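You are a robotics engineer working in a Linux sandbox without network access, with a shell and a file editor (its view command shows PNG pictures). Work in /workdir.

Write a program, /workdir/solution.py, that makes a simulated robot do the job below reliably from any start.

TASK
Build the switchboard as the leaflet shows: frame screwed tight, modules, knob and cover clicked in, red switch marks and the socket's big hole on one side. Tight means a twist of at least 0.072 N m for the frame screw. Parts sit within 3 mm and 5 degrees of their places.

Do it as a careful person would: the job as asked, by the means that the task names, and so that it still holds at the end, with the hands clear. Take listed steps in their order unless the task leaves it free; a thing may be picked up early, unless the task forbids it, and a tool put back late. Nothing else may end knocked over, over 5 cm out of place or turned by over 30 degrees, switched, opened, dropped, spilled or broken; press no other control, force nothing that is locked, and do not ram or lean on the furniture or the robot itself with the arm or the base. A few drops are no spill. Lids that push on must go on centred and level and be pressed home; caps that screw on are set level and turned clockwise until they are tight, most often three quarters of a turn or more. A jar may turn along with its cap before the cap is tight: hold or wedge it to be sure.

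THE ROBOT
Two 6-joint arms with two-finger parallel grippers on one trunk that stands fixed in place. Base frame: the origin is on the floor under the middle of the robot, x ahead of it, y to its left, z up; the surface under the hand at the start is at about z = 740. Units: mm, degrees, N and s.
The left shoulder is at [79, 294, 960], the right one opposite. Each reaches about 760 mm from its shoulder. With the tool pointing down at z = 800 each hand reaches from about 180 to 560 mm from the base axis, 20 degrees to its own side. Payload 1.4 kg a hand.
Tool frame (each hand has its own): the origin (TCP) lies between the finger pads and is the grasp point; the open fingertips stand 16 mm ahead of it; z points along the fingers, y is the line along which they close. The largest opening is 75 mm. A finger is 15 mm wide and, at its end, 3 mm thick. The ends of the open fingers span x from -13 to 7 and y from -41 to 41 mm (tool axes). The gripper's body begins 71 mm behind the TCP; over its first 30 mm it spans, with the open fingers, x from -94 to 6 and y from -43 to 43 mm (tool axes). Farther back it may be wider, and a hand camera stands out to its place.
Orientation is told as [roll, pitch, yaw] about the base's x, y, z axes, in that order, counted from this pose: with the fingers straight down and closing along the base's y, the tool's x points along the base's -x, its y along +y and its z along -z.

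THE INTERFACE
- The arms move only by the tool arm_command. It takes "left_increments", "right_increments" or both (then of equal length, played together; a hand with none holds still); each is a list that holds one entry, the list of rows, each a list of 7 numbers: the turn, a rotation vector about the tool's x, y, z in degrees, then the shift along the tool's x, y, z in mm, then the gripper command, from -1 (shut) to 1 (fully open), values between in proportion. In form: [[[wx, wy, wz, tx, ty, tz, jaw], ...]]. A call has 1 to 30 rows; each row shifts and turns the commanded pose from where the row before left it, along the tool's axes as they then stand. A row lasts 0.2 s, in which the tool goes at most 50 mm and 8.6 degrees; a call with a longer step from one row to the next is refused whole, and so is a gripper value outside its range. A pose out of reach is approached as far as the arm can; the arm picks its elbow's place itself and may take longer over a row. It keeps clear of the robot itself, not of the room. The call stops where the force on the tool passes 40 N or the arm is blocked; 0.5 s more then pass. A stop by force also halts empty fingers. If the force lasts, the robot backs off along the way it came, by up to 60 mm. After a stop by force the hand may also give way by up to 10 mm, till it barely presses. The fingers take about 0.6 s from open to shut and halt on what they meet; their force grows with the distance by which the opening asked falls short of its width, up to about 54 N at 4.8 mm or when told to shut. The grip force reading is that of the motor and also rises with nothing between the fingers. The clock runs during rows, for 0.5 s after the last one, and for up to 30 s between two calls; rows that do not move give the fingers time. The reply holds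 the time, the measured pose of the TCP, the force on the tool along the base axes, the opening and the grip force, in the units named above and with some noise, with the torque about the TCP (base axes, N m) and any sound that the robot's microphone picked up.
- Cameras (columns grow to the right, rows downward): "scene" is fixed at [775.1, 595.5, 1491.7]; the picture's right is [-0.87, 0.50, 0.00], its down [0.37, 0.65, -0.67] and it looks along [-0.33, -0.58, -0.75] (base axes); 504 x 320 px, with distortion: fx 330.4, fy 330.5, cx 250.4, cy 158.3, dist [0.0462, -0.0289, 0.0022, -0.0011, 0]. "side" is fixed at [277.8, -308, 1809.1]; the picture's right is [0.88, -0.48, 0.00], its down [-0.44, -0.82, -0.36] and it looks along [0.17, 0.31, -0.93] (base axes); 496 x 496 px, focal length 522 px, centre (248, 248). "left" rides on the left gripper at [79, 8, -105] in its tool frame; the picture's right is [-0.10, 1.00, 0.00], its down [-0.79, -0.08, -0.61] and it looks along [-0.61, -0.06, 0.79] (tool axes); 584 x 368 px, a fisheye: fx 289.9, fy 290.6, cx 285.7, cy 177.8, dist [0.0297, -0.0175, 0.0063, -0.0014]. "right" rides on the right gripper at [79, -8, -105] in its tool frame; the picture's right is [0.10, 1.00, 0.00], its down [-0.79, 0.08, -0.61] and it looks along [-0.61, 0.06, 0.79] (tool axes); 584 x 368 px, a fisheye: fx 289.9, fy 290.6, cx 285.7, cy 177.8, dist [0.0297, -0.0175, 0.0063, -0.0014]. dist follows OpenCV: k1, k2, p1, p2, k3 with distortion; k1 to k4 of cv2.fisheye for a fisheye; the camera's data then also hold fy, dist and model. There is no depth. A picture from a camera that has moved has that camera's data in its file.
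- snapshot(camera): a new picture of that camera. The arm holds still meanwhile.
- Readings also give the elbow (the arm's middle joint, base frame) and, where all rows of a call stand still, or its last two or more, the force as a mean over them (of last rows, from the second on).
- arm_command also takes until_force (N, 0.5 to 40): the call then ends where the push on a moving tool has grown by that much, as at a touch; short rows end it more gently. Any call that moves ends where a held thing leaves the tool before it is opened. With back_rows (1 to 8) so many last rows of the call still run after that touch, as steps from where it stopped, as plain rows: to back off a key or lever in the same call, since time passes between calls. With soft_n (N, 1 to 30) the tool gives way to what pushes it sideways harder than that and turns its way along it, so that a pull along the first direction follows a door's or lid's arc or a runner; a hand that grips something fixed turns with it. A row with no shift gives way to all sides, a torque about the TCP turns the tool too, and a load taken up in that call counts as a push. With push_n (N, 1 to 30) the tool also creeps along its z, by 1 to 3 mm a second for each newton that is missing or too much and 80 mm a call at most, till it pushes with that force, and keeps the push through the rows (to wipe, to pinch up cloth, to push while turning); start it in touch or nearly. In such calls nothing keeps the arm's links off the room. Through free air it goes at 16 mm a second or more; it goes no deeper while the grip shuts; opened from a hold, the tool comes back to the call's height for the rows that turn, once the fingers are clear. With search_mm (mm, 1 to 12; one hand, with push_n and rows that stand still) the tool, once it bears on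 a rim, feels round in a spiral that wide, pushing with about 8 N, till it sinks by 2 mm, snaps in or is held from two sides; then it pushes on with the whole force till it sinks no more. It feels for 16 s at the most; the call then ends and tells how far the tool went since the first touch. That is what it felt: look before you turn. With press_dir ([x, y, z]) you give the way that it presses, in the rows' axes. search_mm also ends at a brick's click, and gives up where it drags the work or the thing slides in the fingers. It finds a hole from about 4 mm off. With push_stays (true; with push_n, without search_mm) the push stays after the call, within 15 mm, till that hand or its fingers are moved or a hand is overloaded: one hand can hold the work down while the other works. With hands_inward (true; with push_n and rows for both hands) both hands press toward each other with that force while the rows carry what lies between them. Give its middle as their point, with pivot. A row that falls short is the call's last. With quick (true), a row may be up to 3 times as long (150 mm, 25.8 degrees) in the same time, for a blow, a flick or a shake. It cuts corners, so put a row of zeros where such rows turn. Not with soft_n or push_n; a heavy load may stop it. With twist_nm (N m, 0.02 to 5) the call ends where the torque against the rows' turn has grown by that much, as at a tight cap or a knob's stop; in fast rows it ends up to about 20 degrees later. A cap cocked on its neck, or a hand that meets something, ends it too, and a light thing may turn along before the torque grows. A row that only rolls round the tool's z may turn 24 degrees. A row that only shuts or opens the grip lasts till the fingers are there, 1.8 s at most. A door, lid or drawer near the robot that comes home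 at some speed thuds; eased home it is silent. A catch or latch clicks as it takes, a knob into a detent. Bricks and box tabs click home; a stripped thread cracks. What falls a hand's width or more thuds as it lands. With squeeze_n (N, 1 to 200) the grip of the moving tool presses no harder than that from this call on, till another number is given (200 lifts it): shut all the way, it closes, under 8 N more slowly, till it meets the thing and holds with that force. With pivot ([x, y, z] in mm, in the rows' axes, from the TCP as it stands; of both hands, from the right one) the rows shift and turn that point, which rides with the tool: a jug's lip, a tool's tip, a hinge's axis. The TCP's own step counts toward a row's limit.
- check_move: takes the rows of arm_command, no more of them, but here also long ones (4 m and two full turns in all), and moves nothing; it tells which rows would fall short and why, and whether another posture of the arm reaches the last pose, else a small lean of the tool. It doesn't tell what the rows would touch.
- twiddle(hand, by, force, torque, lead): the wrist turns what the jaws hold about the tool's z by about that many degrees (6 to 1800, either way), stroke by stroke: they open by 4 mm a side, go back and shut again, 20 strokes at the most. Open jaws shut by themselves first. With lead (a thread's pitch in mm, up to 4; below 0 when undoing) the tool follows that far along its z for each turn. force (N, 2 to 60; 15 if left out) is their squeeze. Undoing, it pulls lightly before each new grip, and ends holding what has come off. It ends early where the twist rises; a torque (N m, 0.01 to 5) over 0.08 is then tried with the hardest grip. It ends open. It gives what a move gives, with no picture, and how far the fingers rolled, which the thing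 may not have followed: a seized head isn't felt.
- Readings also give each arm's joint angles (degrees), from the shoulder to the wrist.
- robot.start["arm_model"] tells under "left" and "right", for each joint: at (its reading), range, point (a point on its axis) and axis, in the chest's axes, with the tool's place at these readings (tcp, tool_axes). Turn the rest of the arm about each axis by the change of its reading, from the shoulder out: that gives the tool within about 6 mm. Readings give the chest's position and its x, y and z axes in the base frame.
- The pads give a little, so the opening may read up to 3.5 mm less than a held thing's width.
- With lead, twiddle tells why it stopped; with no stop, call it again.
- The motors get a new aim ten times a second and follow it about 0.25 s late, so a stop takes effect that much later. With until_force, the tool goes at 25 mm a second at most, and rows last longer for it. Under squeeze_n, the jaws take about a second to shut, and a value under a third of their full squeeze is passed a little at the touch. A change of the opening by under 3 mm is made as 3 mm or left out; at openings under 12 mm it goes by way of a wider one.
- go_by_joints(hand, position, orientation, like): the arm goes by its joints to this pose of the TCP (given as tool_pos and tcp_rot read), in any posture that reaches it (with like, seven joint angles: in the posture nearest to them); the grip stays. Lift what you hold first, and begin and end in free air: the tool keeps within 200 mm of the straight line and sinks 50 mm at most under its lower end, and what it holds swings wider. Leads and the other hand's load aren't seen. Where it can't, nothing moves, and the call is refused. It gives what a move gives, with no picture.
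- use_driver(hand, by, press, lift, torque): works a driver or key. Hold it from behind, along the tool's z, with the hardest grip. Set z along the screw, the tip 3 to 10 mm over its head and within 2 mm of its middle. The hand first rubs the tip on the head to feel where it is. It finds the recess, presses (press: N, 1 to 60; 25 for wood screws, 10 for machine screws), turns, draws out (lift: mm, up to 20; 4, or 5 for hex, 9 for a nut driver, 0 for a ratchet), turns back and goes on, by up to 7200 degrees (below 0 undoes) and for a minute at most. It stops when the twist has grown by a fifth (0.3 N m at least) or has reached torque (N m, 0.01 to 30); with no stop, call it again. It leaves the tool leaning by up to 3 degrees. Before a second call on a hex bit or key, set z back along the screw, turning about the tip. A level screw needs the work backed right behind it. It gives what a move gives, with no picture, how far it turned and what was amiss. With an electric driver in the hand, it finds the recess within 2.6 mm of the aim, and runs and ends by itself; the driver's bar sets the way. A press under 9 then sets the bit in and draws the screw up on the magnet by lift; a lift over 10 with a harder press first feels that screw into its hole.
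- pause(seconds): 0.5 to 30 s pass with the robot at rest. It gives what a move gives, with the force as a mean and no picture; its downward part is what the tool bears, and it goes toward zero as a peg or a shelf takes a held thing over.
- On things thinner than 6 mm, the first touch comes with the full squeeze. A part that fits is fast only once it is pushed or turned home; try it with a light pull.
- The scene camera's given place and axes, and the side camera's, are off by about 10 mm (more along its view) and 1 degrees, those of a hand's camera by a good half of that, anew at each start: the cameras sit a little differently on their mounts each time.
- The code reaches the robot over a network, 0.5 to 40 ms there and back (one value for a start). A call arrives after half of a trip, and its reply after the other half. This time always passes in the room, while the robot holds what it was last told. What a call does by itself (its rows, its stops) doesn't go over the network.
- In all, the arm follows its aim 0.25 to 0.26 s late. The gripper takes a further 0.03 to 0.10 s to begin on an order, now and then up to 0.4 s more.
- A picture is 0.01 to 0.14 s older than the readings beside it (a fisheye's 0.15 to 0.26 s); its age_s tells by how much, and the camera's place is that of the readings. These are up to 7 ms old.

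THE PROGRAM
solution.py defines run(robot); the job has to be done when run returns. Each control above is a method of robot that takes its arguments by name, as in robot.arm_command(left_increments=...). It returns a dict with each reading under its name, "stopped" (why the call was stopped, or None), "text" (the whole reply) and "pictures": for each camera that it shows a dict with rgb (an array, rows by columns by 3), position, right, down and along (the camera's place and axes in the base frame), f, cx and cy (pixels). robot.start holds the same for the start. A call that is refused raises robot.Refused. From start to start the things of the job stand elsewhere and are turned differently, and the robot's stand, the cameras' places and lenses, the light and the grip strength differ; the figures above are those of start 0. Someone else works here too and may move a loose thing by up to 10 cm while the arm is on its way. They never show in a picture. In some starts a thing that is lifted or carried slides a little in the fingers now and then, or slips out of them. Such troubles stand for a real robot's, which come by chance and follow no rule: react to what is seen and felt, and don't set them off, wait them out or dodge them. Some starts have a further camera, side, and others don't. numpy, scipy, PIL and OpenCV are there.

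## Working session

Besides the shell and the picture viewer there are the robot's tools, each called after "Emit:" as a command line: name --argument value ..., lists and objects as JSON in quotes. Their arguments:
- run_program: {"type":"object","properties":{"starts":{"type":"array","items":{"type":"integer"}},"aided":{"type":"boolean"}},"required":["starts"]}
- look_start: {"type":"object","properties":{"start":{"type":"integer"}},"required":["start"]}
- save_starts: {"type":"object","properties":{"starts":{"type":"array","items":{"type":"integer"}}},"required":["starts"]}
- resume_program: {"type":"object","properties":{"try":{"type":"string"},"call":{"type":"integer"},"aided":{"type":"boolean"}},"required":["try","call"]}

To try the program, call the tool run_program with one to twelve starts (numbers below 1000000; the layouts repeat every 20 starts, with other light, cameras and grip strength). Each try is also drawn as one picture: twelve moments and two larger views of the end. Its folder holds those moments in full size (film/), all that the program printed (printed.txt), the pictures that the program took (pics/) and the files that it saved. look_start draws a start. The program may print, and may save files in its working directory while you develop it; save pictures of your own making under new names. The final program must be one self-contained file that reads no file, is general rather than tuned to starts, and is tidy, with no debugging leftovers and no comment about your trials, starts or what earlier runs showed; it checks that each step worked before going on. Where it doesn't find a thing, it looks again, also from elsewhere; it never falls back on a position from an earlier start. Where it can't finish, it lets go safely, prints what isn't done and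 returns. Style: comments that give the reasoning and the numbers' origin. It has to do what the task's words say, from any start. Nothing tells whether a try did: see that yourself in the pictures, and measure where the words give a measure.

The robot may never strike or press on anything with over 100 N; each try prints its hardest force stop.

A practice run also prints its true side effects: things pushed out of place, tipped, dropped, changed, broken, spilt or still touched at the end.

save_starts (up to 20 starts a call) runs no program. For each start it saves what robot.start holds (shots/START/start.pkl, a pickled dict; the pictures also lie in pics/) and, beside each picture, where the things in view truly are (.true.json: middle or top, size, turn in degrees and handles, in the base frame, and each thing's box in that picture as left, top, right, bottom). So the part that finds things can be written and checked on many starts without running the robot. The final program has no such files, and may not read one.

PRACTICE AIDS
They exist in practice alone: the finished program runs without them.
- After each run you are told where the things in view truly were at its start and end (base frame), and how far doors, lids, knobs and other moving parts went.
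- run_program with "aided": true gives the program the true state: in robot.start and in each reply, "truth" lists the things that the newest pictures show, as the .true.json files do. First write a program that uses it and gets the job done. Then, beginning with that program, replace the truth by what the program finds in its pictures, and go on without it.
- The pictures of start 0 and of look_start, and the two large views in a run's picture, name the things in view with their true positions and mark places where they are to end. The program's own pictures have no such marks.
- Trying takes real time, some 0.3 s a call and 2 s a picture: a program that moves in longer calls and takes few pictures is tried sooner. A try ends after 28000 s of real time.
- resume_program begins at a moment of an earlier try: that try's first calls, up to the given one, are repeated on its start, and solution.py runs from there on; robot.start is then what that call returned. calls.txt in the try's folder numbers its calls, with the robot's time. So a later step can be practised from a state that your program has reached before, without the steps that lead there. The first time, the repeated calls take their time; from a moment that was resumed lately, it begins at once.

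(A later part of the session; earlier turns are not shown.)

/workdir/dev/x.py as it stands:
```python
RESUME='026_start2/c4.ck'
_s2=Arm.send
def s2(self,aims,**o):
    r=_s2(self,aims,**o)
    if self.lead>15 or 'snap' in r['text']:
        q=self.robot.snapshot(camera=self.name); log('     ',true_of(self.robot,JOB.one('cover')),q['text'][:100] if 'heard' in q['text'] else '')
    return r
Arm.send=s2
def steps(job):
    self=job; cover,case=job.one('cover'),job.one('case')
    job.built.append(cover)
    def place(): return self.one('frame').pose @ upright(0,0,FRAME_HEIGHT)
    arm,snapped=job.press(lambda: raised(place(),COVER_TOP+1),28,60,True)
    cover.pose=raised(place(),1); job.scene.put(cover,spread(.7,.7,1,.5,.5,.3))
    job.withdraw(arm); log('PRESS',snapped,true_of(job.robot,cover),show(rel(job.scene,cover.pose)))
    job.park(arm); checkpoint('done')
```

```bash
cd /workdir && ls && ls src dev && wc -l src/*.py dev/*.py && cat build.sh b.sh && cat src/10_base.py src/20_shapes.py
```

```text
b.sh
build.sh
dev
m.png
m1.png
m_side.png
old
peek.py
pics
runs
shots
solution.py
src
start0
dev:
a4.py
a5.py
base.py
base2.py
c1.py
cams.pkl
d1.py
d2.py
dims.pkl
e1.py
f1.py
f2.py
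f3.py
f4.py
fake.py
fingers.pkl
fit.py
k1.py
k2.py
kin.py
leaf.py
lg.sh
lib.py
loc.pkl
m1.py
m2.py
mont.py
parts.py
pk.py
s1.py
s2.py
s3.py
s3d.py
s4.py
shim.py
show.py
t1.py
t2.py
t3.py
t4.py
t5.py
t6.py
v.py
vis.py
viz.py
w1.py
w2.py
x.py
z1.py
z2.py
z3.py
z4.py
z5.py
z6.py
z7.py
zoom.py

src:
10_base.py
20_shapes.py
30_pictures.py
40_arm.py
50_scene.py
60_handling.py
70_job.py
    91 src/10_base.py
   214 src/20_shapes.py
   282 src/30_pictures.py
   265 src/40_arm.py
   355 src/50_scene.py
   321 src/60_handling.py
   299 src/70_job.py
    10 dev/a4.py
    16 dev/a5.py
    42 dev/base.py
    43 dev/base2.py
    27 dev/c1.py
    73 dev/d1.py
    30 dev/d2.py
    30 dev/e1.py
     5 dev/f1.py
    24 dev/f2.py
    20 dev/f3.py
    73 dev/f4.py
    47 dev/fake.py
   196 dev/fit.py
    14 dev/k1.py
    16 dev/k2.py
    46 dev/kin.py
     9 dev/leaf.py
  1526 dev/lib.py
    13 dev/m1.py
    16 dev/m2.py
    14 dev/mont.py
    20 dev/parts.py
    15 dev/pk.py
    15 dev/s1.py
    19 dev/s2.py
    35 dev/s3.py
    42 dev/s3d.py
    23 dev/s4.py
    70 dev/shim.py
    14 dev/show.py
    28 dev/t1.py
    29 dev/t2.py
    55 dev/t3.py
    28 dev/t4.py
    28 dev/t5.py
    13 dev/t6.py
    18 dev/v.py
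    89 dev/vis.py
    11 dev/viz.py
    21 dev/w1.py
    20 dev/w2.py
    16 dev/x.py
    15 dev/z1.py
     7 dev/z2.py
     7 dev/z3.py
    22 dev/z4.py
    26 dev/z5.py
     5 dev/z6.py
    16 dev/z7.py
    15 dev/zoom.py
  4839 total
#!/bin/bash
# build.sh [extra dev files]: concatenates src/ (+ dev files) into solution.py and lib.py
cd /workdir; cat src/*.py > dev/lib.py; cat src/*.py "$@" > solution.py
#!/bin/bash
# dev build + dry run
cd /workdir; ./build.sh dev/shim.py dev/x.py; OMP_NUM_THREADS=1 python3 dev/fake.py 0
"""Build the switchboard of the leaflet with two soft arms and their hand cameras."""
import re
from collections import namedtuple
from functools import partial
from itertools import product

import cv2
import numpy as np
from scipy.spatial import ConvexHull
from scipy.spatial.transform import Rotation


class Trouble(Exception):
    """A step did not work out; the text says what was seen or felt."""


# ----------------------------------------------------------------------------
# Poses: 4 x 4 matrices, in mm and degrees
# ----------------------------------------------------------------------------

FINGERS_DOWN = np.diag([-1.0, 1.0, -1.0])  # the tool's axes at roll = pitch = yaw = 0


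def turn(degrees):
    """The rotation matrix of a rotation vector."""
    return cv2.Rodrigues(np.radians(np.asarray(degrees, float)))[0]


def angles(matrix):
    """The rotation vector of a rotation matrix."""
    return Rotation.from_matrix(matrix).as_rotvec(degrees=True)


def pose(place=(0, 0, 0), axes=None):
    result = np.eye(4)
    result[:3, 3] = place
    if axes is not None:
        result[:3, :3] = axes
    return result


def upright(x, y, z, yaw=0.0):
    return pose((x, y, z), turn((0, 0, yaw)))


def inverse(frame):
    return pose(-frame[:3, :3].T @ frame[:3, 3], frame[:3, :3].T)


def apply(frame, points):
    return np.asarray(points, float) @ frame[:3, :3].T + frame[:3, 3]


def moved(frame, step):
    """The frame after a shift and a turn (six numbers) along its own axes."""
    return frame @ pose(step[:3], turn(step[3:]))


def between(start, end):
    """The step that moved() needs to get from start to end."""
    step = inverse(start) @ end
    return np.r_[step[:3, 3], angles(step[:3, :3])]


def carried(frame, other):
    """The matrix that takes a small step of frame to the step of another that is fixed to it."""
    return np.stack([between(other, moved(frame, 0.01 * step) @ inverse(frame) @ other)
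                     for step in np.eye(6)], 1) / 0.01


def raised(frame, height):
    return pose((0, 0, height)) @ frame


def yaw_of(frame):
    return float(np.degrees(np.arctan2(frame[1, 0], frame[0, 0])))


def tilt_of(frame):
    return float(np.degrees(np.arccos(np.clip(frame[2, 2], -1, 1))))


def norm(vector):
    return float(np.linalg.norm(vector))


def spread(*sigmas):
    """The covariance of independent errors."""
    return np.diag(np.square(np.array(sigmas, float)))


# ----------------------------------------------------------------------------
# The things, as boxes and upright cylinders
# ----------------------------------------------------------------------------

# Typical colours in neutral light.  Only the sense of their differences counts.
COLOURS = {
    'board': (122, 110, 102), 'teal': (102, 160, 155), 'dark': (72, 68, 70),
    'white': (245, 232, 225), 'grey': (150, 145, 145), 'red': (219, 60, 50),
    'yellow': (255, 200, 58), 'wood': (175, 132, 88), 'hole': (25, 25, 25),
    'steel': (150, 145, 135), 'core': (75, 68, 66),
}
MATERIALS = list(COLOURS)
PALETTE = np.array(list(COLOURS.values()), float)
STEEL = MATERIALS.index('steel')  # mirrors its surroundings: may look bright or dark
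BEVELLED = MATERIALS.index('teal')  # case and cover have no sharp edges
# Brightness, red against green, and yellow against blue.
OPPONENTS = np.array([[0.35, 0.45, 0.2], [1, -1, 0], [0.4, 0.4, -0.8]], np.float32)
TOP, ROUND = 2, 3  # kinds of face; 0 and 1 look along x and y


def shaded(material, face):
    """The expected colours; the light comes from above, so sides are dimmer."""
    return PALETTE[material] * np.where(face == TOP, 1, 0.6)[..., None]


class Shape:
    """A rigid thing.  Its origin is in the middle of its foot, z points up.

    boxes: (material, middle x, middle y, size x, size y, bottom, top)
    cylinders: (material, middle x, middle y, diameter, bottom, top)
    """

    def __init__(self, boxes=(), cylinders=(), pitch=1.0):
        box = np.array([b[1:] for b in boxes], float).reshape(-1, 6)
        self.low = np.c_[box[:, :2] - box[:, 2:4] / 2, box[:, 4]]
        self.high = np.c_[box[:, :2] + box[:, 2:4] / 2, box[:, 5]]
        rod = np.array([c[1:] for c in cylinders], float).reshape(-1, 5) * [1, 1, 0.5, 1, 1]
        self.rods = rod
        self.material = np.array([MATERIALS.index(p[0]) for p in [*boxes, *cylinders]])
        self.least = np.r_[self.low, np.c_[rod[:, :2] - rod[:, 2:3], rod[:, 3]]].min(0)
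        self.most = np.r_[self.high, np.c_[rod[:, :2] + rod[:, 2:3], rod[:, 4]]].max(0)
        self.corners = np.array(list(product(*zip(self.least, self.most))))
        self.pitch = pitch  # distance between the points along an edge
        edges = [*self._box_edges(), *self._rims()]
        self.points = np.vstack([points for points, _ in edges])
        self.tangents = np.vstack([tangents for _, tangents in edges])

    def _box_edges(self):
        axis = np.eye(3)
        for low, high, material in zip(self.low, self.high, self.material):
            for along in range(3):
                i, j = (along + 1) % 3, (along + 2) % 3
                places = np.arange(low[along] + 1, high[along] - 0.5, self.pitch)
                for side_i, side_j in ((0, 0), (0, 1), (1, 0), (1, 1)):
                    points = np.zeros((len(places), 3))
                    points[:, along] = places
                    points[:, i], points[:, j] = (low, high)[side_i][i], (low, high)[side_j][j]
                    out_i, out_j = (side_i - 0.5) * 0.1 * axis[i], (side_j - 0.5) * 0.1 * axis[j]
                    a, b, c = (self.inside(points + d)
                               for d in (out_i - out_j, out_j - out_i, out_i + out_j))
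                    # Where two boxes join flush, or inside the solid, there is no edge.
                    flush = (c < 0) & (np.maximum(a, b) == material) & (np.minimum(a, b) < 0)
                    buried = (a >= 0) & (b >= 0) & (c >= 0)
                    points = points[~flush & ~buried]
                    yield points, np.tile(axis[along], (len(points), 1))

    def _rims(self):
        for x, y, radius, bottom, top in self.rods:
            count = max(16, int(2 * np.pi * radius / self.pitch))
            t = np.linspace(0, 2 * np.pi, count, endpoint=False)
            for z in (top, bottom) if top - bottom > 0.5 else (top,):
                yield (np.c_[x + radius * np.cos(t), y + radius * np.sin(t), 0 * t + z],
                       np.c_[-np.sin(t), np.cos(t), 0 * t])

    def inside(self, points):
        """The material at each point, or -1."""
        rod, z = self.rods, points[:, 2:]
        in_box = ((points[:, None] > self.low) & (points[:, None] < self.high)).all(2)
        in_rod = np.linalg.norm(points[:, None, :2] - rod[:, :2], axis=2) < rod[:, 2]
        hits = np.c_[in_box, in_rod & (z > rod[:, 3]) & (z < rod[:, 4])]
        return np.where(hits.any(1), self.material[hits.argmax(1)], -1)

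    def edges(self, eye):
        """Edge points and their directions, with the cylinders' outlines from that eye."""
        points, tangents = [self.points], [self.tangents]
        for x, y, radius, bottom, top in self.rods:
            away = eye[:2] - [x, y]
            z = np.arange(bottom + 0.7, top - 0.5, self.pitch)
            for side in (-1, 1) if norm(away) > radius else ():
                t = np.arctan2(away[1], away[0]) + side * np.arccos(radius / norm(away)) + 0 * z
                points.append(np.c_[x + radius * np.cos(t), y + radius * np.sin(t), z])
                tangents.append(np.tile([0, 0, 1.0], (len(z), 1)))
        return np.vstack(points), np.vstack(tangents)

    def hit(self, eye, rays):
        """For each ray: the distance to the first face met, its material and its kind."""
        distance = np.full(len(rays), np.inf)
        material, face = np.zeros((2, len(rays)), int)
        slope = 1 / np.where(np.abs(rays) < 1e-9, 1e-9, rays)
        a, b = (self.least - eye) * slope, (self.most - eye) * slope
        leave = np.maximum(a, b).min(1)
        near = np.flatnonzero((np.minimum(a, b).max(1) <= leave) & (leave > 0))
        if not len(near):
            return distance, material, face
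        rays, slope = rays[near], slope[near]
        a, b = (self.low - eye) * slope[:, None], (self.high - eye) * slope[:, None]
        enter, leave = np.minimum(a, b).max(2), np.maximum(a, b).min(2)
        faces = np.minimum(a, b).argmax(2)
        if len(self.rods):
            rod = self.rods
            offset = eye[:2] - rod[:, :2]
            square = (rays[:, :2] ** 2).sum(1)[:, None] + 1e-12
            middle = -rays[:, :2] @ offset.T / square
            half = middle ** 2 - ((offset ** 2).sum(1) - rod[:, 2] ** 2) / square
            half = np.sign(half) * np.sqrt(np.abs(half))
            a, b = (rod[:, 3] - eye[2]) * slope[:, 2:], (rod[:, 4] - eye[2]) * slope[:, 2:]
            enter = np.c_[enter, np.maximum(middle - half, np.minimum(a, b))]
            leave = np.c_[leave, np.minimum(middle + half, np.maximum(a, b))]
            faces = np.c_[faces, np.where(np.minimum(a, b) > middle - half, TOP, ROUND)]
        enter = np.where((enter <= leave) & (enter > 0), enter, np.inf)
        first = np.arange(len(near)), enter.argmin(1)
        distance[near], face[near] = enter[first], faces[first]
        material[near] = self.material[first[1]]
        return distance, material, face


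# The sizes below were measured by fitting these shapes to hand camera pictures.
# Case, frame and cover have their length along y; the narrow slots lie toward +y.
SIDES = (-1, 1)
HOLE_Y = 147.5      # the screw holes, from the middle
BOSS_TOP = 34.0     # the frame rests on bosses and corner pads of this height
FRAME_HEIGHT = 9.6
CORE_HEIGHT = 20.0  # a module's core goes through its slot; its cap rests on the frame
CAP_TOP = 30.0
SCREW_SHANK, SCREW_TOP = 17.5, 21.5
COVER_TOP, COVER_END = 10.7, 151.85  # the middle of the strips at the window's ends
RIBS = [112.5 - 25 * k for k in range(7)] + [-87.5]


def module(material, width=24, boxes=(), cylinders=()):
    return Shape([('core', 0, 0, 43.6, width - 2.2, 0, CORE_HEIGHT),
                  (material, 0, 0, 50, width, CORE_HEIGHT, CAP_TOP), *boxes], cylinders)


SHAPES = {
    'case': Shape(
        [('teal', 0, 0, 71, 323, 0, 3)]
        + [('teal', s * 34, 0, 4, 324, 0, 38) for s in SIDES]
        + [('teal', s * 35, 0, 2, 324, 38, 40) for s in SIDES]
        + [('teal', 0, s * 160, 71, 4, 0, 38) for s in SIDES]
        + [('teal', 0, s * 161, 71, 2, 38, 40) for s in SIDES]
        + [('teal', s * 28, t * 150.5, 12, 19, 0, BOSS_TOP) for s in SIDES for t in SIDES],
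        [('teal', 0, s * HOLE_Y, 16, 0, BOSS_TOP) for s in SIDES]
        + [('hole', 0, s * HOLE_Y, 5, BOSS_TOP, BOSS_TOP + 0.05) for s in SIDES], 1.5),
    'rails': Shape(
        [('wood', s * 41, 0, 8, 230, 0, 7.3) for s in SIDES]
        + [('wood', 0, s * 166.7, 51, 8, 0, 7.3) for s in SIDES], pitch=2),
    'frame': Shape(
        [('dark', s * 26.65, 0, 8.7, 314, 0, FRAME_HEIGHT) for s in SIDES]
        + [('dark', 0, s * 146.65, 62, 20.7, 0, FRAME_HEIGHT) for s in SIDES]
        + [('dark', 0, y, 46, 2.4, 0, FRAME_HEIGHT) for y in RIBS],
        [('hole', 0, s * HOLE_Y, 5.6, FRAME_HEIGHT, FRAME_HEIGHT + 0.05) for s in SIDES], 1.5),
    'cover': Shape(  # a plate with a window, on a skirt
        [('teal', s * 38, 0, 4, 332, 0, 7.8) for s in SIDES]
        + [('teal', 0, s * 164, 79, 4, 0, 7.8) for s in SIDES]
        + [('teal', s * 31.6, 0, 10.8, 332, 7.5, COVER_TOP) for s in SIDES]
        + [('teal', 0, s * COVER_END, 74, 28.3, 7.5, COVER_TOP) for s in SIDES], pitch=1.5),
    'fuse': module('dark', cylinders=[('dark', 0, 0, 15.4, CAP_TOP, 33)]),
    'indicator': module('red', cylinders=[('red', 0, 0, 15.4, CAP_TOP, 32.3)]),
    'bell': module('yellow', cylinders=[('yellow', 0, 0, 15.4, CAP_TOP, 33)]),
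    # The red mark and the big hole lie toward +x.
    'switch': module('white', boxes=[('white', 0, 0, 40.5, 19, CAP_TOP, 33.5),
                                     ('red', 15.3, 0, 5.5, 14, 33.5, 33.6)]),
    'socket': module('white', 49, cylinders=[
        ('hole', x, y, diameter, CAP_TOP, CAP_TOP + 0.05)
        for x, y, diameter in ((12.5, 0, 8.5), (-8.8, 10.5, 6), (-8.8, -10.5, 6))]),
    'dimmer': module('grey', 49, cylinders=[('steel', 0, 0, 6, CAP_TOP, 40)]),
    'knob': Shape(cylinders=[('white', 0, 0, 28, 0, 14.3)]),
    'screw': Shape(cylinders=[('steel', 0, 0, 5, 0, SCREW_SHANK),
                              ('steel', 0, 0, 9, SCREW_SHANK, SCREW_TOP)], pitch=0.6),
    'block': Shape([('wood', 0, 0, 24, 64, 0, 7.4)]),
}

# The hand, measured likewise.  A finger's points are given along the tool's x, outward
# from its pad, and along the tool's z.
FINGER_TIP = np.array([4.6, 0.0, 17.0])  # lowest when the tool stands or leans forward
FINGER_OUTLINE = np.array([(-49.8, 2.15, -35.1), (-6.9, -0.35, 12.7), (4.6, 0.55, 17.0),
                           (6.9, 2.4, 14.6), (6.55, 7.46, -12.1), (6.55, 23.4, -50.3)])
# Hulls, a millimetre too large, of what the hand hides from its camera.
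FINGER_HULLS = [ConvexHull(points).equations for points in (
    [(8, -0.8, 17.5), (8, 3.6, 16.5), (-8.5, -0.8, 14), (-8.5, 3.6, 14),
     (8, 8.8, -12), (8, -0.8, -12), (-30, 8.8, -12), (-30, -0.8, -12)],
    [(8, 8.8, -12), (8, -0.8, -12), (-30, 8.8, -12), (-30, -0.8, -12), (8, 25, -50),
     (8, 27, -72), (8, -0.8, -72), (-84, 1, -72), (-84, 27, -72), (-64, 25, -50)])]
PALM_HULL = ConvexHull([(x, y, z) for x in (9, -94) for y in (-52, 52)
                        for z in (-62.5, -100)]).equations


def hand_hit(tool, width, eye, rays):
    """For each ray the distance to the hand."""
    eye, rays = apply(inverse(tool), eye), rays @ tool[:3, :3]
    distance = np.full(len(rays), np.inf)
    pieces = [(hull, side, width / 2) for hull in FINGER_HULLS for side in SIDES]
    for hull, side, outward in pieces + [(PALM_HULL, 1, 0)]:
        mirror = np.array([1, side, 1])
        rate = (rays * mirror) @ hull[:, :3].T
        gap = hull[:, :3] @ (eye * mirror - [0, outward, 0]) + hull[:, 3]
        at = -gap / np.where(np.abs(rate) < 1e-9, 1e-9, rate)
        enter = np.where(rate < 0, at, -np.inf).max(1)
        leave = np.where(rate > 0, at, np.inf).min(1)
        distance = np.where((enter <= leave) & (enter > 0), np.minimum(distance, enter), distance)
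    return distance
```

```bash
cd /workdir && cat src/30_pictures.py
```

```text
# ----------------------------------------------------------------------------
# Pictures, and fitting shapes to their edges
# ----------------------------------------------------------------------------

def sample(image, pixels):
    """The image between its pixels."""
    flat = pixels.reshape(-1, 2).astype(np.float32)
    height, width = image.shape[:2]
    x, y = np.clip(flat[:, 0], 0, width - 1.001), np.clip(flat[:, 1], 0, height - 1.001)
    i, j = x.astype(int), y.astype(int)
    a, b = (x - i)[:, None], (y - j)[:, None]
    image = image.reshape(height, width, -1)
    values = ((image[j, i] * (1 - a) + image[j, i + 1] * a) * (1 - b)
              + (image[j + 1, i] * (1 - a) + image[j + 1, i + 1] * a) * b)
    return values.reshape(pixels.shape[:-1] + image.shape[2:])


class Picture:
    """One picture with its lens.  pose is the camera's: x right, y down, z along the view."""

    def __init__(self, data):
        self.rgb = data['rgb']
        self.size = np.array(self.rgb.shape[1::-1])
        self.focus = np.array([data['f'], data.get('fy', data['f'])])
        self.centre = np.array([data['cx'], data['cy']])
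        self.fisheye = data.get('model') == 'fisheye'
        self.dist = np.array(data.get('dist', np.zeros(5)), float)
        axes = Rotation.from_matrix(np.c_[data['right'], data['down'], data['along']])
        self.pose = pose(data['position'], axes.as_matrix())
        self.mount = None  # a hand camera's pose in its tool frame
        self.width = None  # and the opening of that hand
        smooth = cv2.GaussianBlur(self.rgb.astype(np.float32), (0, 0), 0.6)
        self.image = smooth @ OPPONENTS.T
        self.soft = cv2.GaussianBlur(self.image, (0, 0), 1.3)
        steps = self.image[::2, 2::2] - self.image[::2, :-2:2]
        self.grain = 0.5 * float(np.median(np.linalg.norm(steps, axis=2)))

    def project(self, points, camera=None):
        camera = self.pose if camera is None else camera
        x, y, z = np.moveaxis((points - camera[:3, 3]) @ camera[:3, :3], -1, 0)
        k = self.dist
        if self.fisheye:
            radius = np.hypot(x, y) + 1e-9
            angle = np.arctan2(radius, z)
            gain = angle * np.polyval([*k[3::-1], 1], np.minimum(angle ** 2, 2.0)) / radius
            flat = x * gain, y * gain
        else:
            x, y = x / np.maximum(z, 1e-3), y / np.maximum(z, 1e-3)
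            square = np.minimum(x * x + y * y, 1.5)
            gain = np.polyval([k[4], k[1], k[0], 1], square)
            flat = (x * gain + 2 * k[2] * x * y + k[3] * (square + 2 * x * x),
                    y * gain + 2 * k[3] * x * y + k[2] * (square + 2 * y * y))
        return np.stack(flat, -1) * self.focus + self.centre

    def rays(self, pixels):
        flat = (pixels - self.centre) / self.focus
        if self.fisheye:
            radius = np.linalg.norm(flat, axis=1) + 1e-12
            angle = radius
            for _ in range(4):
                angle = radius / np.polyval([*self.dist[3::-1], 1], angle ** 2)
            rays = np.c_[flat * (np.sin(angle) / radius)[:, None], np.cos(angle)]
        else:
            if len(flat):
                flat = cv2.undistortPoints(flat[:, None], np.eye(3), self.dist)[:, 0]
            rays = np.c_[flat, np.ones(len(flat))]
            rays /= np.linalg.norm(rays, axis=1)[:, None]
        return rays @ self.pose[:3, :3].T

    def shows(self, pixels):
        """Which pixels lie in the picture; a fisheye's corners are black."""
        inside = ((pixels > 4) & (pixels < self.size - 5)).all(-1)
        if self.fisheye:
            inside &= np.linalg.norm((pixels - self.centre) / self.focus, axis=-1) < 1.02
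        return inside

    def hand_distance(self, rays):
        if self.mount is None:
            return np.full(len(rays), np.inf)
        return hand_hit(self.pose @ inverse(self.mount), self.width, self.pose[:3, 3], rays)

    def cast(self, rays, things):
        """What each ray meets: distance, material and kind of face; -1 is the own hand."""
        distance = self.hand_distance(rays)
        material = np.where(np.isfinite(distance), -1, MATERIALS.index('board'))
        face = np.full(len(rays), TOP)
        for thing in things:
            found = thing.hit(self.pose[:3, 3], rays)
            nearer = found[0] < distance
            for known, new in zip((distance, material, face), found):
                known[nearer] = new[nearer]
        return distance, material, face

    def slopes(self, pixels, normals, reach):
        """The colour's slope along each normal, every half pixel up to reach."""
        steps = np.arange(-reach - 1, reach + 1.25, 0.5)
        line = pixels[:, None] + steps[:, None] * normals[:, None]
        beside = (normals[:, ::-1] * [1, -1])[:, None]
        colour = sum(sample(self.image, line + k * beside) for k in (-1, 0, 1)) / 3
        return steps[1:-1], colour[:, 2:] - colour[:, :-2]


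def peaks(steps, values, keep=4):
    """Places and heights of the highest maxima in each row, by a parabola through three."""
    a, b, c = values[:, :-2], values[:, 1:-1], values[:, 2:]
    heights = np.where((b > a) & (b >= c) & (b > 0), b, 0)
    places = steps[1:-1] + 0.25 * (a - c) / np.minimum(a - 2 * b + c, -1e-6)
    best = np.argsort(-heights, 1)[:, :keep]
    heights = np.take_along_axis(heights, best, 1)
    return np.where(heights > 0, np.take_along_axis(places, best, 1), 0), heights


def nearest_peak(offsets, strengths, sigma):
    """A soft choice among each row's peaks: the likely offset, and its support."""
    weights = strengths * np.exp(-0.5 * (offsets / sigma) ** 2)
    support = weights.sum(1)
    return (weights * offsets).sum(1) / (support + 1e-12), support


class Outline:
    """The edge points of one thing that a picture should show, about gap pixels apart."""

    def __init__(self, picture, thing, scene, gap=2.5, most=450):
        self.picture, self.thing = picture, thing
        eye = picture.pose[:3, 3]
        points, tangents = thing.shape.edges(apply(inverse(thing.pose), eye))
        world = apply(thing.pose, points)
        pixels = picture.project(world)
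        along = picture.project(apply(thing.pose, points + 0.1 * tangents)) - pixels
        scale = np.linalg.norm(along, axis=1) / 0.1 + 1e-9
        walked = np.cumsum(np.minimum(1, scale * thing.shape.pitch / gap))
        use = np.flatnonzero(picture.shows(pixels) & (np.diff(np.floor(walked), prepend=0) > 0))
        distance = np.linalg.norm(world[use] - eye, axis=1)
        rays = (world[use] - eye) / distance[:, None]
        use = use[picture.cast(rays, scene)[0] > distance - 0.4]
        if len(use) > most:
            use = use[np.linspace(0, len(use) - 1, most).astype(int)]
        pixels, normals = pixels[use], along[use, ::-1] * [10, -10] / scale[use, None]

        # What lies on either side tells whether the edge shows and which way the colour steps.
        beside = pixels + np.array([0.9, -0.9, 2.6, -2.6])[:, None, None] * normals
        _, material, face = picture.cast(picture.rays(beside.reshape(-1, 2)), scene)
        material, face = material.reshape(4, -1), face.reshape(4, -1)
        colour = shaded(material, face)
        step = (colour[0] - colour[1]) @ OPPONENTS.T
        foot = (material[0] != material[1]) & (face[:2] != TOP).any(0)
        step[foot, 0] *= 0.3  # shadows gather at the foot of a side
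        size = np.linalg.norm(step, axis=1) + 1e-9
        signed = (size > 15) & (material[:2] != STEEL).all(0)
        # A bevelled edge, or one of unknown sense, would be taken for a close neighbour.
        alone = ((material[:2] == material[2:]) & (face[:2] == face[2:])).all(0)
        differs = (material[0] != material[1]) | (face[0] != face[1])
        keep = (material[:2] >= 0).all(0) & np.where(alone, differs, signed & (material[:2] != BEVELLED).any(0))
        self.points, self.pixels, self.normals = points[use][keep], pixels[keep], normals[keep]
        self.signed, self.step = signed[keep], (step / size[:, None])[keep]
        self.places = self.strengths = None

    def search(self, reach):
        """Collect the picture's edges within reach pixels of each point."""
        steps, slope = self.picture.slopes(self.pixels, self.normals, reach)
        slope = np.where(self.signed[:, None], np.einsum('ntc,nc->nt', slope, self.step),
                         np.linalg.norm(slope, axis=2))
        self.places, heights = peaks(steps, slope)
        heights = np.maximum(heights - self.picture.grain, 0)
        self.strengths = heights / (heights + 4)
        return self

    def match(self, sigma):
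        now = self.picture.project(apply(self.thing.pose, self.points))
        shift = ((now - self.pixels) * self.normals).sum(1)
        return nearest_peak(self.places - shift[:, None], self.strengths, sigma)

    def matched(self):
        """Which points lie on an edge of the picture."""
        return self.match(0.7)[1] > 0.2

    def gains(self, frame):
        """How far each point crosses its edge for a step of the thing along frame's axes."""
        world = apply(self.thing.pose, self.points)
        pixels = self.picture.project(world)
        rates = np.stack([((self.picture.project(world + 0.01 * axis) - pixels)
                           * self.normals).sum(1) / 0.01 for axis in frame[:3, :3].T], 1)
        return np.c_[rates, np.radians(np.cross(apply(inverse(frame), world), rates))]

    def gains_of(self, mover):
        """The same for a step of the thing itself or of the camera."""
        if mover is self.picture:
            return -self.gains(mover.pose)
        return self.gains(mover.pose) if mover is self.thing else np.zeros((len(self.points), 6))


def rough_fit(outlines, mover, covariance, count=2400):
    """Move a thing or a camera to the best of many poses drawn from its covariance.
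    Returns how well the colours step across the edges then, from -1 to 1."""
    reach, total = 60, sum(outline.signed.sum() for outline in outlines)
    if total < 8:
        return 0.0
    gains, colour = [], []
    for outline in outlines:
        few = np.flatnonzero(outline.signed)[::1 + total // 300]
        line = (outline.pixels[few, None]
                + np.arange(-reach, reach + 1)[:, None] * outline.normals[few, None])
        gains.append(outline.gains_of(mover)[few])
        colour.append(np.einsum('ntc,nc->nt', sample(outline.picture.soft, line), outline.step[few]))
    gains, colour = np.vstack(gains), np.vstack(colour)
    merit = np.pad(np.tanh((colour[:, 4:] - colour[:, :-4]) / 35), ((0, 0), (2, 2)))
    random = np.random.default_rng(0)
    root = np.linalg.cholesky(covariance)
    tries = random.standard_normal((count, 6))
    for scatter in (0.35, 0.2, 0.12, 0.07, 0.04, 0):
        at = np.clip(np.rint(tries @ (gains @ root).T) + reach, 0, 2 * reach).astype(int)
        score = merit[np.arange(len(gains)), at].mean(1) - 0.003 * (tries ** 2).sum(1)
        best = tries[np.argsort(-score)[:count // 30]]
        tries = np.repeat(best, 30, 0) + scatter * random.standard_normal((count, 6))
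        tries[::30] = best
    mover.pose = moved(mover.pose, root @ best[0])
    return score.max()


def fine_fit(outlines, movers, priors, covariance, sigmas):
    """Gauss-Newton on the movers' poses, with a shrinking tolerance; returns their covariance."""
    stiffness = np.linalg.inv(covariance)
    for sigma in sigmas:
        normal = stiffness.copy()
        pull = -stiffness @ np.concatenate([between(p, m.pose) for p, m in zip(priors, movers)])
        for outline in outlines:
            offsets, support = outline.match(sigma)
            weights = support / (support + 0.15) / max(0.8, 0.7 * sigma) ** 2
            # Points along an edge share their errors: many count for no more than sixty.
            weights *= 60 / (60 + len(weights))
            gains = np.hstack([outline.gains_of(mover) for mover in movers])
            normal += gains.T @ (gains * weights[:, None])
            pull += gains.T @ (weights * offsets)
        for mover, step in zip(movers, np.linalg.solve(normal, pull).reshape(-1, 6)):
            mover.pose = moved(mover.pose, step)
    return np.linalg.inv(normal)


def fit_mount(pictures, nominal):
    """Find a hand camera's true place from the fingers' outlines in its pictures."""
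    corners = list(zip(FINGER_OUTLINE, FINGER_OUTLINE[1:], (20, 4, 2, 14, 20)))
    points = np.vstack([np.linspace(a, b, count + 2)[1:-1] for a, b, count in corners])
    tangents = np.vstack([np.tile((b - a) / norm(b - a), (count, 1)) for a, b, count in corners])
    sides = np.repeat(SIDES, len(points))[:, None]
    mirror = np.c_[np.ones_like(sides), sides, np.ones_like(sides)]

    def outline(picture, mount):
        places = np.tile(points + [0, picture.width / 2, 0], (2, 1)) * mirror
        pixels = picture.project(places, mount)
        along = picture.project(places + 0.1 * np.tile(tangents, (2, 1)) * mirror, mount) - pixels
        outward = along[:, ::-1] * [1, -1] * sides / np.linalg.norm(along, axis=1)[:, None]
        return places, pixels, outward

    # The mount is off by some millimetres, more along the view, and by half a degree.
    # The fingers are darker than most else.
    across, along = np.arange(-15, 15.1, 1.5), np.arange(-28, 28.1, 2)
    shifts = np.stack(np.meshgrid(across, across, along), -1).reshape(-1, 3) @ nominal[:3, :3].T
    score = np.zeros(len(shifts))
    for picture in pictures:
        places, _, outward = outline(picture, nominal)
        pixels = picture.project(places[::2] - shifts[:, None], nominal)
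        outside, inside = (sample(picture.soft[..., :1], pixels + side * outward[::2])
                           for side in (2, -2))
        score += np.tanh((outside - inside)[..., 0] / 20).mean(1)
    mount = pose(shifts[score.argmax()]) @ nominal
    stiffness = np.linalg.inv(spread(4, 4, 8, 0.45, 0.45, 0.45))
    for sigma in (3, 2, 2, 1.5, 1, 1, 0.7, 0.7):
        normal, pull = stiffness.copy(), -stiffness @ between(nominal, mount)
        for picture in pictures:
            places, pixels, outward = outline(picture, mount)
            steps, slope = picture.slopes(pixels, outward, 7)
            offsets, heights = peaks(steps, slope[..., 0])
            offsets, support = nearest_peak(offsets, heights / (heights + 8), sigma)
            weights = support / (support + 0.1) / 0.6 ** 2
            gains = np.stack([((picture.project(places, moved(mount, 0.01 * step)) - pixels)
                               * outward).sum(1) / 0.01 for step in np.eye(6)], 1)
            normal += gains.T @ (gains * weights[:, None])
            pull += gains.T @ (weights * offsets)
        mount = moved(mount, np.linalg.solve(normal, pull))
    return mount
```

```bash
cd /workdir && cat src/40_arm.py
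```

```text
# ----------------------------------------------------------------------------
# The arms
# ----------------------------------------------------------------------------

JOINTS = [0, 1, 3, 4, 5, 6]  # the third of the seven entries is a fixed one
ROW_SHIFT, ROW_TURN = 48.0, 8.3  # a little under what one row may do
WIDE_OPEN = 75.0
STIFFNESS = np.array([80, 80, 80, 10, 10, 10])  # N m a radian: the force read against the lag

# What puts the true tool off its reading, and about how much of it there is.
OFFSETS, SAG, FOOT, TOOL, LOCAL = (slice(0, 6), slice(6, 9), slice(9, 15), slice(15, 21),
                                   slice(21, 27))
LOCAL_SIGMAS = (0.9, 0.9, 0.9, 0.2, 0.2, 0.2)
ERROR_SIGMAS = ((1.5, 1.5, 2, 3, 3, 3)      # the joints' zeros
                + (1, 1, 1)                 # shoulder, elbow and wrist bend under their load
                + (8, 8, 8, 0.7, 0.7, 1.5)    # the arm's foot
                + (2, 2, 2, 1, 1, 1)        # the hand on the wrist
                + LOCAL_SIGMAS)             # the rest, which holds only near the last look
LOCAL_RANGE = 150.0  # mm; a degree of turn counts as 3 mm


def hand_axes(lean, yaw=0.0):
    """Tool axes with the fingers leaning that far forward, then turned about the vertical."""
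    return turn((0, 0, yaw)) @ turn((0, -lean, 0)) @ FINGERS_DOWN


class Chain:
    """An arm's kinematics, from the model that the robot gives."""

    def __init__(self, start, name):
        model = start['arm_model'][name]
        chest = pose(start['chest position'], np.array(start['chest axes']).T)
        self.given = np.array(model['at'])[JOINTS]
        self.low, self.high = np.array(model['range'])[JOINTS].T
        self.points = apply(chest, model['point'])[JOINTS]
        axes = (np.array(model['axis']) @ chest[:3, :3].T)[JOINTS]
        self.axes = axes / np.linalg.norm(axes, axis=1)[:, None]
        tool_axes = Rotation.from_matrix(np.array(model['tool_axes']).T).as_matrix()
        self.tool = chest @ pose(model['tcp'], tool_axes)

    def forward(self, joints):
        """The tool's pose, and its shift (mm) and turn for a degree of each joint."""
        frame, points, axes = np.eye(4), [], []
        for point, axis, angle in zip(self.points, self.axes, joints - self.given):
            points.append(apply(frame, point))
            axes.append(frame[:3, :3] @ axis)
            rotation = turn(axis * angle)
            frame = frame @ pose(point - rotation @ point, rotation)
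        tool = frame @ self.tool
        return tool, np.c_[np.radians(np.cross(axes, tool[:3, 3] - points)), axes].T

    def solve(self, goal, joints, forward=None):
        """Joint angles for a pose by damped least squares, and the mm they miss it by."""
        weight = np.array([1, 1, 1, 3, 3, 3.0])
        for _ in range(60):
            tool, gains = (forward or self.forward)(joints)
            miss = np.r_[goal[:3, 3] - tool[:3, 3], angles(goal[:3, :3] @ tool[:3, :3].T)] * weight
            if norm(miss) < 0.02:
                break
            gains = gains * weight[:, None]
            step = gains.T @ np.linalg.solve(gains @ gains.T + 0.01 * np.eye(6), miss)
            joints = np.clip(joints + step * min(1, 15 / np.abs(step).max()), self.low, self.high)
        return joints, norm(miss)


class Arm:
    """One arm.  Its methods take and give true poses; what is off in the readings is learnt
    from the hand camera and kept in error."""

    def __init__(self, robot, name):
        self.robot, self.name = robot, name
        self.side = 1 if name == 'left' else -1
        self.chain = Chain(robot.start, name)
        self.error = np.zeros(len(ERROR_SIGMAS))
        self.jaw = 1.0
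        self.held, self.held_width = None, 0.0
        self.parked = False
        self.snaps = 0               # how many have been heard
        self.take(robot.start)
        self.aim = self.reading      # the commanded pose, which the soft arm trails
        self.adrift = False          # whether a stop has made the aim uncertain
        self.looked_at = self.reading
        self.given_mount = inverse(self.reading) @ Picture(robot.start['pictures'][name]).pose
        self.mount = self.given_mount

    def take(self, reply):
        def value(key):
            return np.array(reply[f'{self.name}_{key}'], float)

        axes = Rotation.from_euler('xyz', value('tcp_rot'), degrees=True).as_matrix()
        self.reading = pose(value('tool_pos'), axes @ FINGERS_DOWN)
        self.joints = self.chain.solve(self.reading, value('joint angles')[JOINTS])[0]
        self.width = float(value('grip_width'))
        self.reply = self.listen(reply)

    def listen(self, reply):
        self.snaps += bool(re.search(r'heard:.*\bsnap\b', reply.get('text') or ''))
        return reply

    # -- from joint readings to the true pose and back

    def nearness(self, reading):
        """How much of the local error, as last seen, still holds at that reading."""
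        step = between(self.looked_at, reading)
        return np.exp(-(norm(step[:3]) + 3 * norm(step[3:])) / LOCAL_RANGE)

    def forward(self, joints, error=None):
        error = self.error if error is None else error
        reading, gains = self.chain.forward(joints)
        true_joints = joints + error[OFFSETS]
        true_joints[1:4] -= error[SAG] * gains[2, 1:4] / 7  # 7 mm a degree: a lever of 400 mm
        tool, gains = self.chain.forward(true_joints)
        foot = pose(self.chain.points[0])
        tool = moved(foot, error[FOOT]) @ inverse(foot) @ tool
        return moved(tool, error[TOOL] + error[LOCAL] * self.nearness(reading)), gains

    @property
    def pose(self):
        return self.forward(self.joints)[0]

    def camera_gains(self):
        """How the camera's pose changes with each number in error."""
        camera = self.pose @ self.mount
        return np.stack([
            between(camera, self.forward(self.joints, self.error + 0.01 * step)[0] @ self.mount)
            for step in np.eye(len(self.error))], 1) / 0.01

    def joints_for(self, goal):
        """The joint readings at that true pose, or None if it is out of easy reach."""
        bearing = np.degrees(np.arctan2(*(goal[:3, 3] - self.chain.points[0])[1::-1]))
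        guess = np.array([-self.side * bearing, 45, 80, 45, 90, 0])
        joints, miss = self.chain.solve(goal, guess, self.forward)
        room = np.minimum(joints - self.chain.low, self.chain.high - joints)
        return joints if miss < 0.1 and room.min() > 2 else None

    def outward(self, goal, length):
        """That pose, moved level away from the arm's foot."""
        away = (goal[:3, 3] - self.chain.points[0]) * [1, 1, 0]
        return pose(away * length / norm(away)) @ goal

    def has_room(self, goal, margin=12.0):
        """Whether the goal is in reach, with a margin for what later looks may show."""
        return self.joints_for(self.outward(goal, margin)) is not None

    def drawn_in(self, goal):
        """A pose in free air, drawn toward the arm's foot as far as its reach demands."""
        nearer = (self.outward(goal, -length) for length in range(0, 150, 10))
        return next((tool for tool in nearer if self.joints_for(tool) is not None), goal)

    def reading_for(self, goal):
        joints = self.joints_for(goal)
        if joints is None:
            raise Trouble(f'the {self.name} arm does not reach {goal[:3, 3].round().tolist()}')
        return self.chain.forward(joints)[0]

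    # -- moving

    def send(self, aims, **options):
        """Command these poses, one a row."""
        for first in range(0, len(aims), 30):
            rows, last = [], self.aim
            for aim in aims[first:first + 30]:
                step = between(last, aim).round(1)  # the robot takes tenths
                rows.append([*step[3:].tolist(), *step[:3].tolist(), self.jaw])
                last = moved(last, step)
            self.take(self.robot.arm_command(**{f'{self.name}_increments': [rows]}, **options))
            self.aim = last
            if self.reply['stopped']:  # a stop sets the aim to where the tool is
                self.aim, self.adrift = self.reading, True
            if self.held is not None and self.has_lost():
                raise Trouble(f'the {self.held.kind} has slipped out of the fingers')
            if self.reply['stopped']:
                break
        return self.reply

    @staticmethod
    def line(start, end, pace):
        """Poses from start to end, eased at both ends and about pace mm apart."""
        shift, twist = end[:3, 3] - start[:3, 3], between(start, end)[3:]
        count = int(np.ceil(max(1, norm(shift) / min(pace, ROW_SHIFT / 1.5),
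                                1.5 * norm(twist) / ROW_TURN)))
        t = np.arange(1, count + 1) / count
        return [pose(start[:3, 3] + s * shift, start[:3, :3] @ turn(s * twist))
                for s in t * t * (3 - 2 * t)]

    def move(self, *goals, pace=32.0, **options):
        """Go through these poses.  Friction leaves the tool up to 5 mm short."""
        aims = [self.aim]
        for goal in goals:
            aims += self.line(aims[-1], self.reading_for(goal), pace)
        return self.send(aims[1:], **options)

    def nudge(self, goal, pace=5.0, **options):
        """Go a short way to goal.  The aim keeps its lead, which friction will need again."""
        aim = self.reading_for(goal) @ inverse(self.reading) @ self.aim
        return self.send(self.line(self.aim, aim, pace), **options)

    def sweep(self, goals, push=0.0, **options):
        """Go through poses that lie no more than a row apart, pushing down with the fingers."""
        aims = [self.pushing(self.reading_for(goal), push, FINGER_TIP) for goal in goals]
        return self.send(self.line(self.aim, aims[0], 5) + aims[1:], **options)

    def rise(self, height):
        """Go straight up into free air.  After a stop under load the tool springs back from its
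        aim by a centimetre; here the aim is found again, as the tool trails it by some 6 mm."""
        adrift, self.adrift = self.adrift, False
        self.move(self.drawn_in(raised(self.pose, height + 8 * adrift)), pace=8)
        self.rest()
        if adrift:
            self.aim = raised(self.reading, 6)

    @property
    def lead(self):
        """How far the aim lies under the tool: up to 6 mm on the way down, more at a touch."""
        return self.reading[2, 3] - self.aim[2, 3]

    def ease(self):
        """Stop pushing down."""
        if self.lead > 3:
            self.send(self.line(self.aim, raised(self.aim, self.lead - 2), 16))

    def pushing(self, aim, force, point):
        """That aim, led on so that the soft joints push a point of the tool straight down."""
        joints = self.chain.solve(aim, self.joints)[0]
        tool, gains = self.forward(joints)
        down = np.array([0, 0, -force])
        moment = np.cross(tool[:3, :3] @ point, down)
        torques = (np.degrees(down @ gains[:3]) + moment @ gains[3:]) / 1000
        return self.chain.forward(joints + np.degrees(torques / STIFFNESS))[0]

    # -- the hand

    def open_to(self, width):
        """Set the opening for the rows to come."""
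        self.jaw = float(np.clip(2 * width / WIDE_OPEN - 1, -1, 1))

    def grip(self, width, **options):
        self.open_to(width)
        return self.send([self.aim] * 3, **options)

    def hold(self, thing, grip, play):
        """Note that the thing is held at grip, give or take play about the pads."""
        self.held, self.held_width = thing, self.width
        thing.home, thing.grip = thing.pose, grip
        thing.grip_covariance = thing.about_pads(play)

    def has_lost(self):
        return self.width < 0.4 * self.held_width

    def let_go(self):
        thing, self.held = self.held, None
        thing.pose, thing.grip = self.pose @ thing.grip, None
        return thing

    def rest(self):
        """Stand still for a moment: a picture is up to a quarter of a second old."""
        return self.send([self.aim])

    def picture(self):
        reply = self.listen(self.robot.snapshot(camera=self.name))
        picture = Picture(reply['pictures'][self.name])
        picture.pose, picture.mount, picture.width = self.pose @ self.mount, self.mount, self.width
        return picture
```

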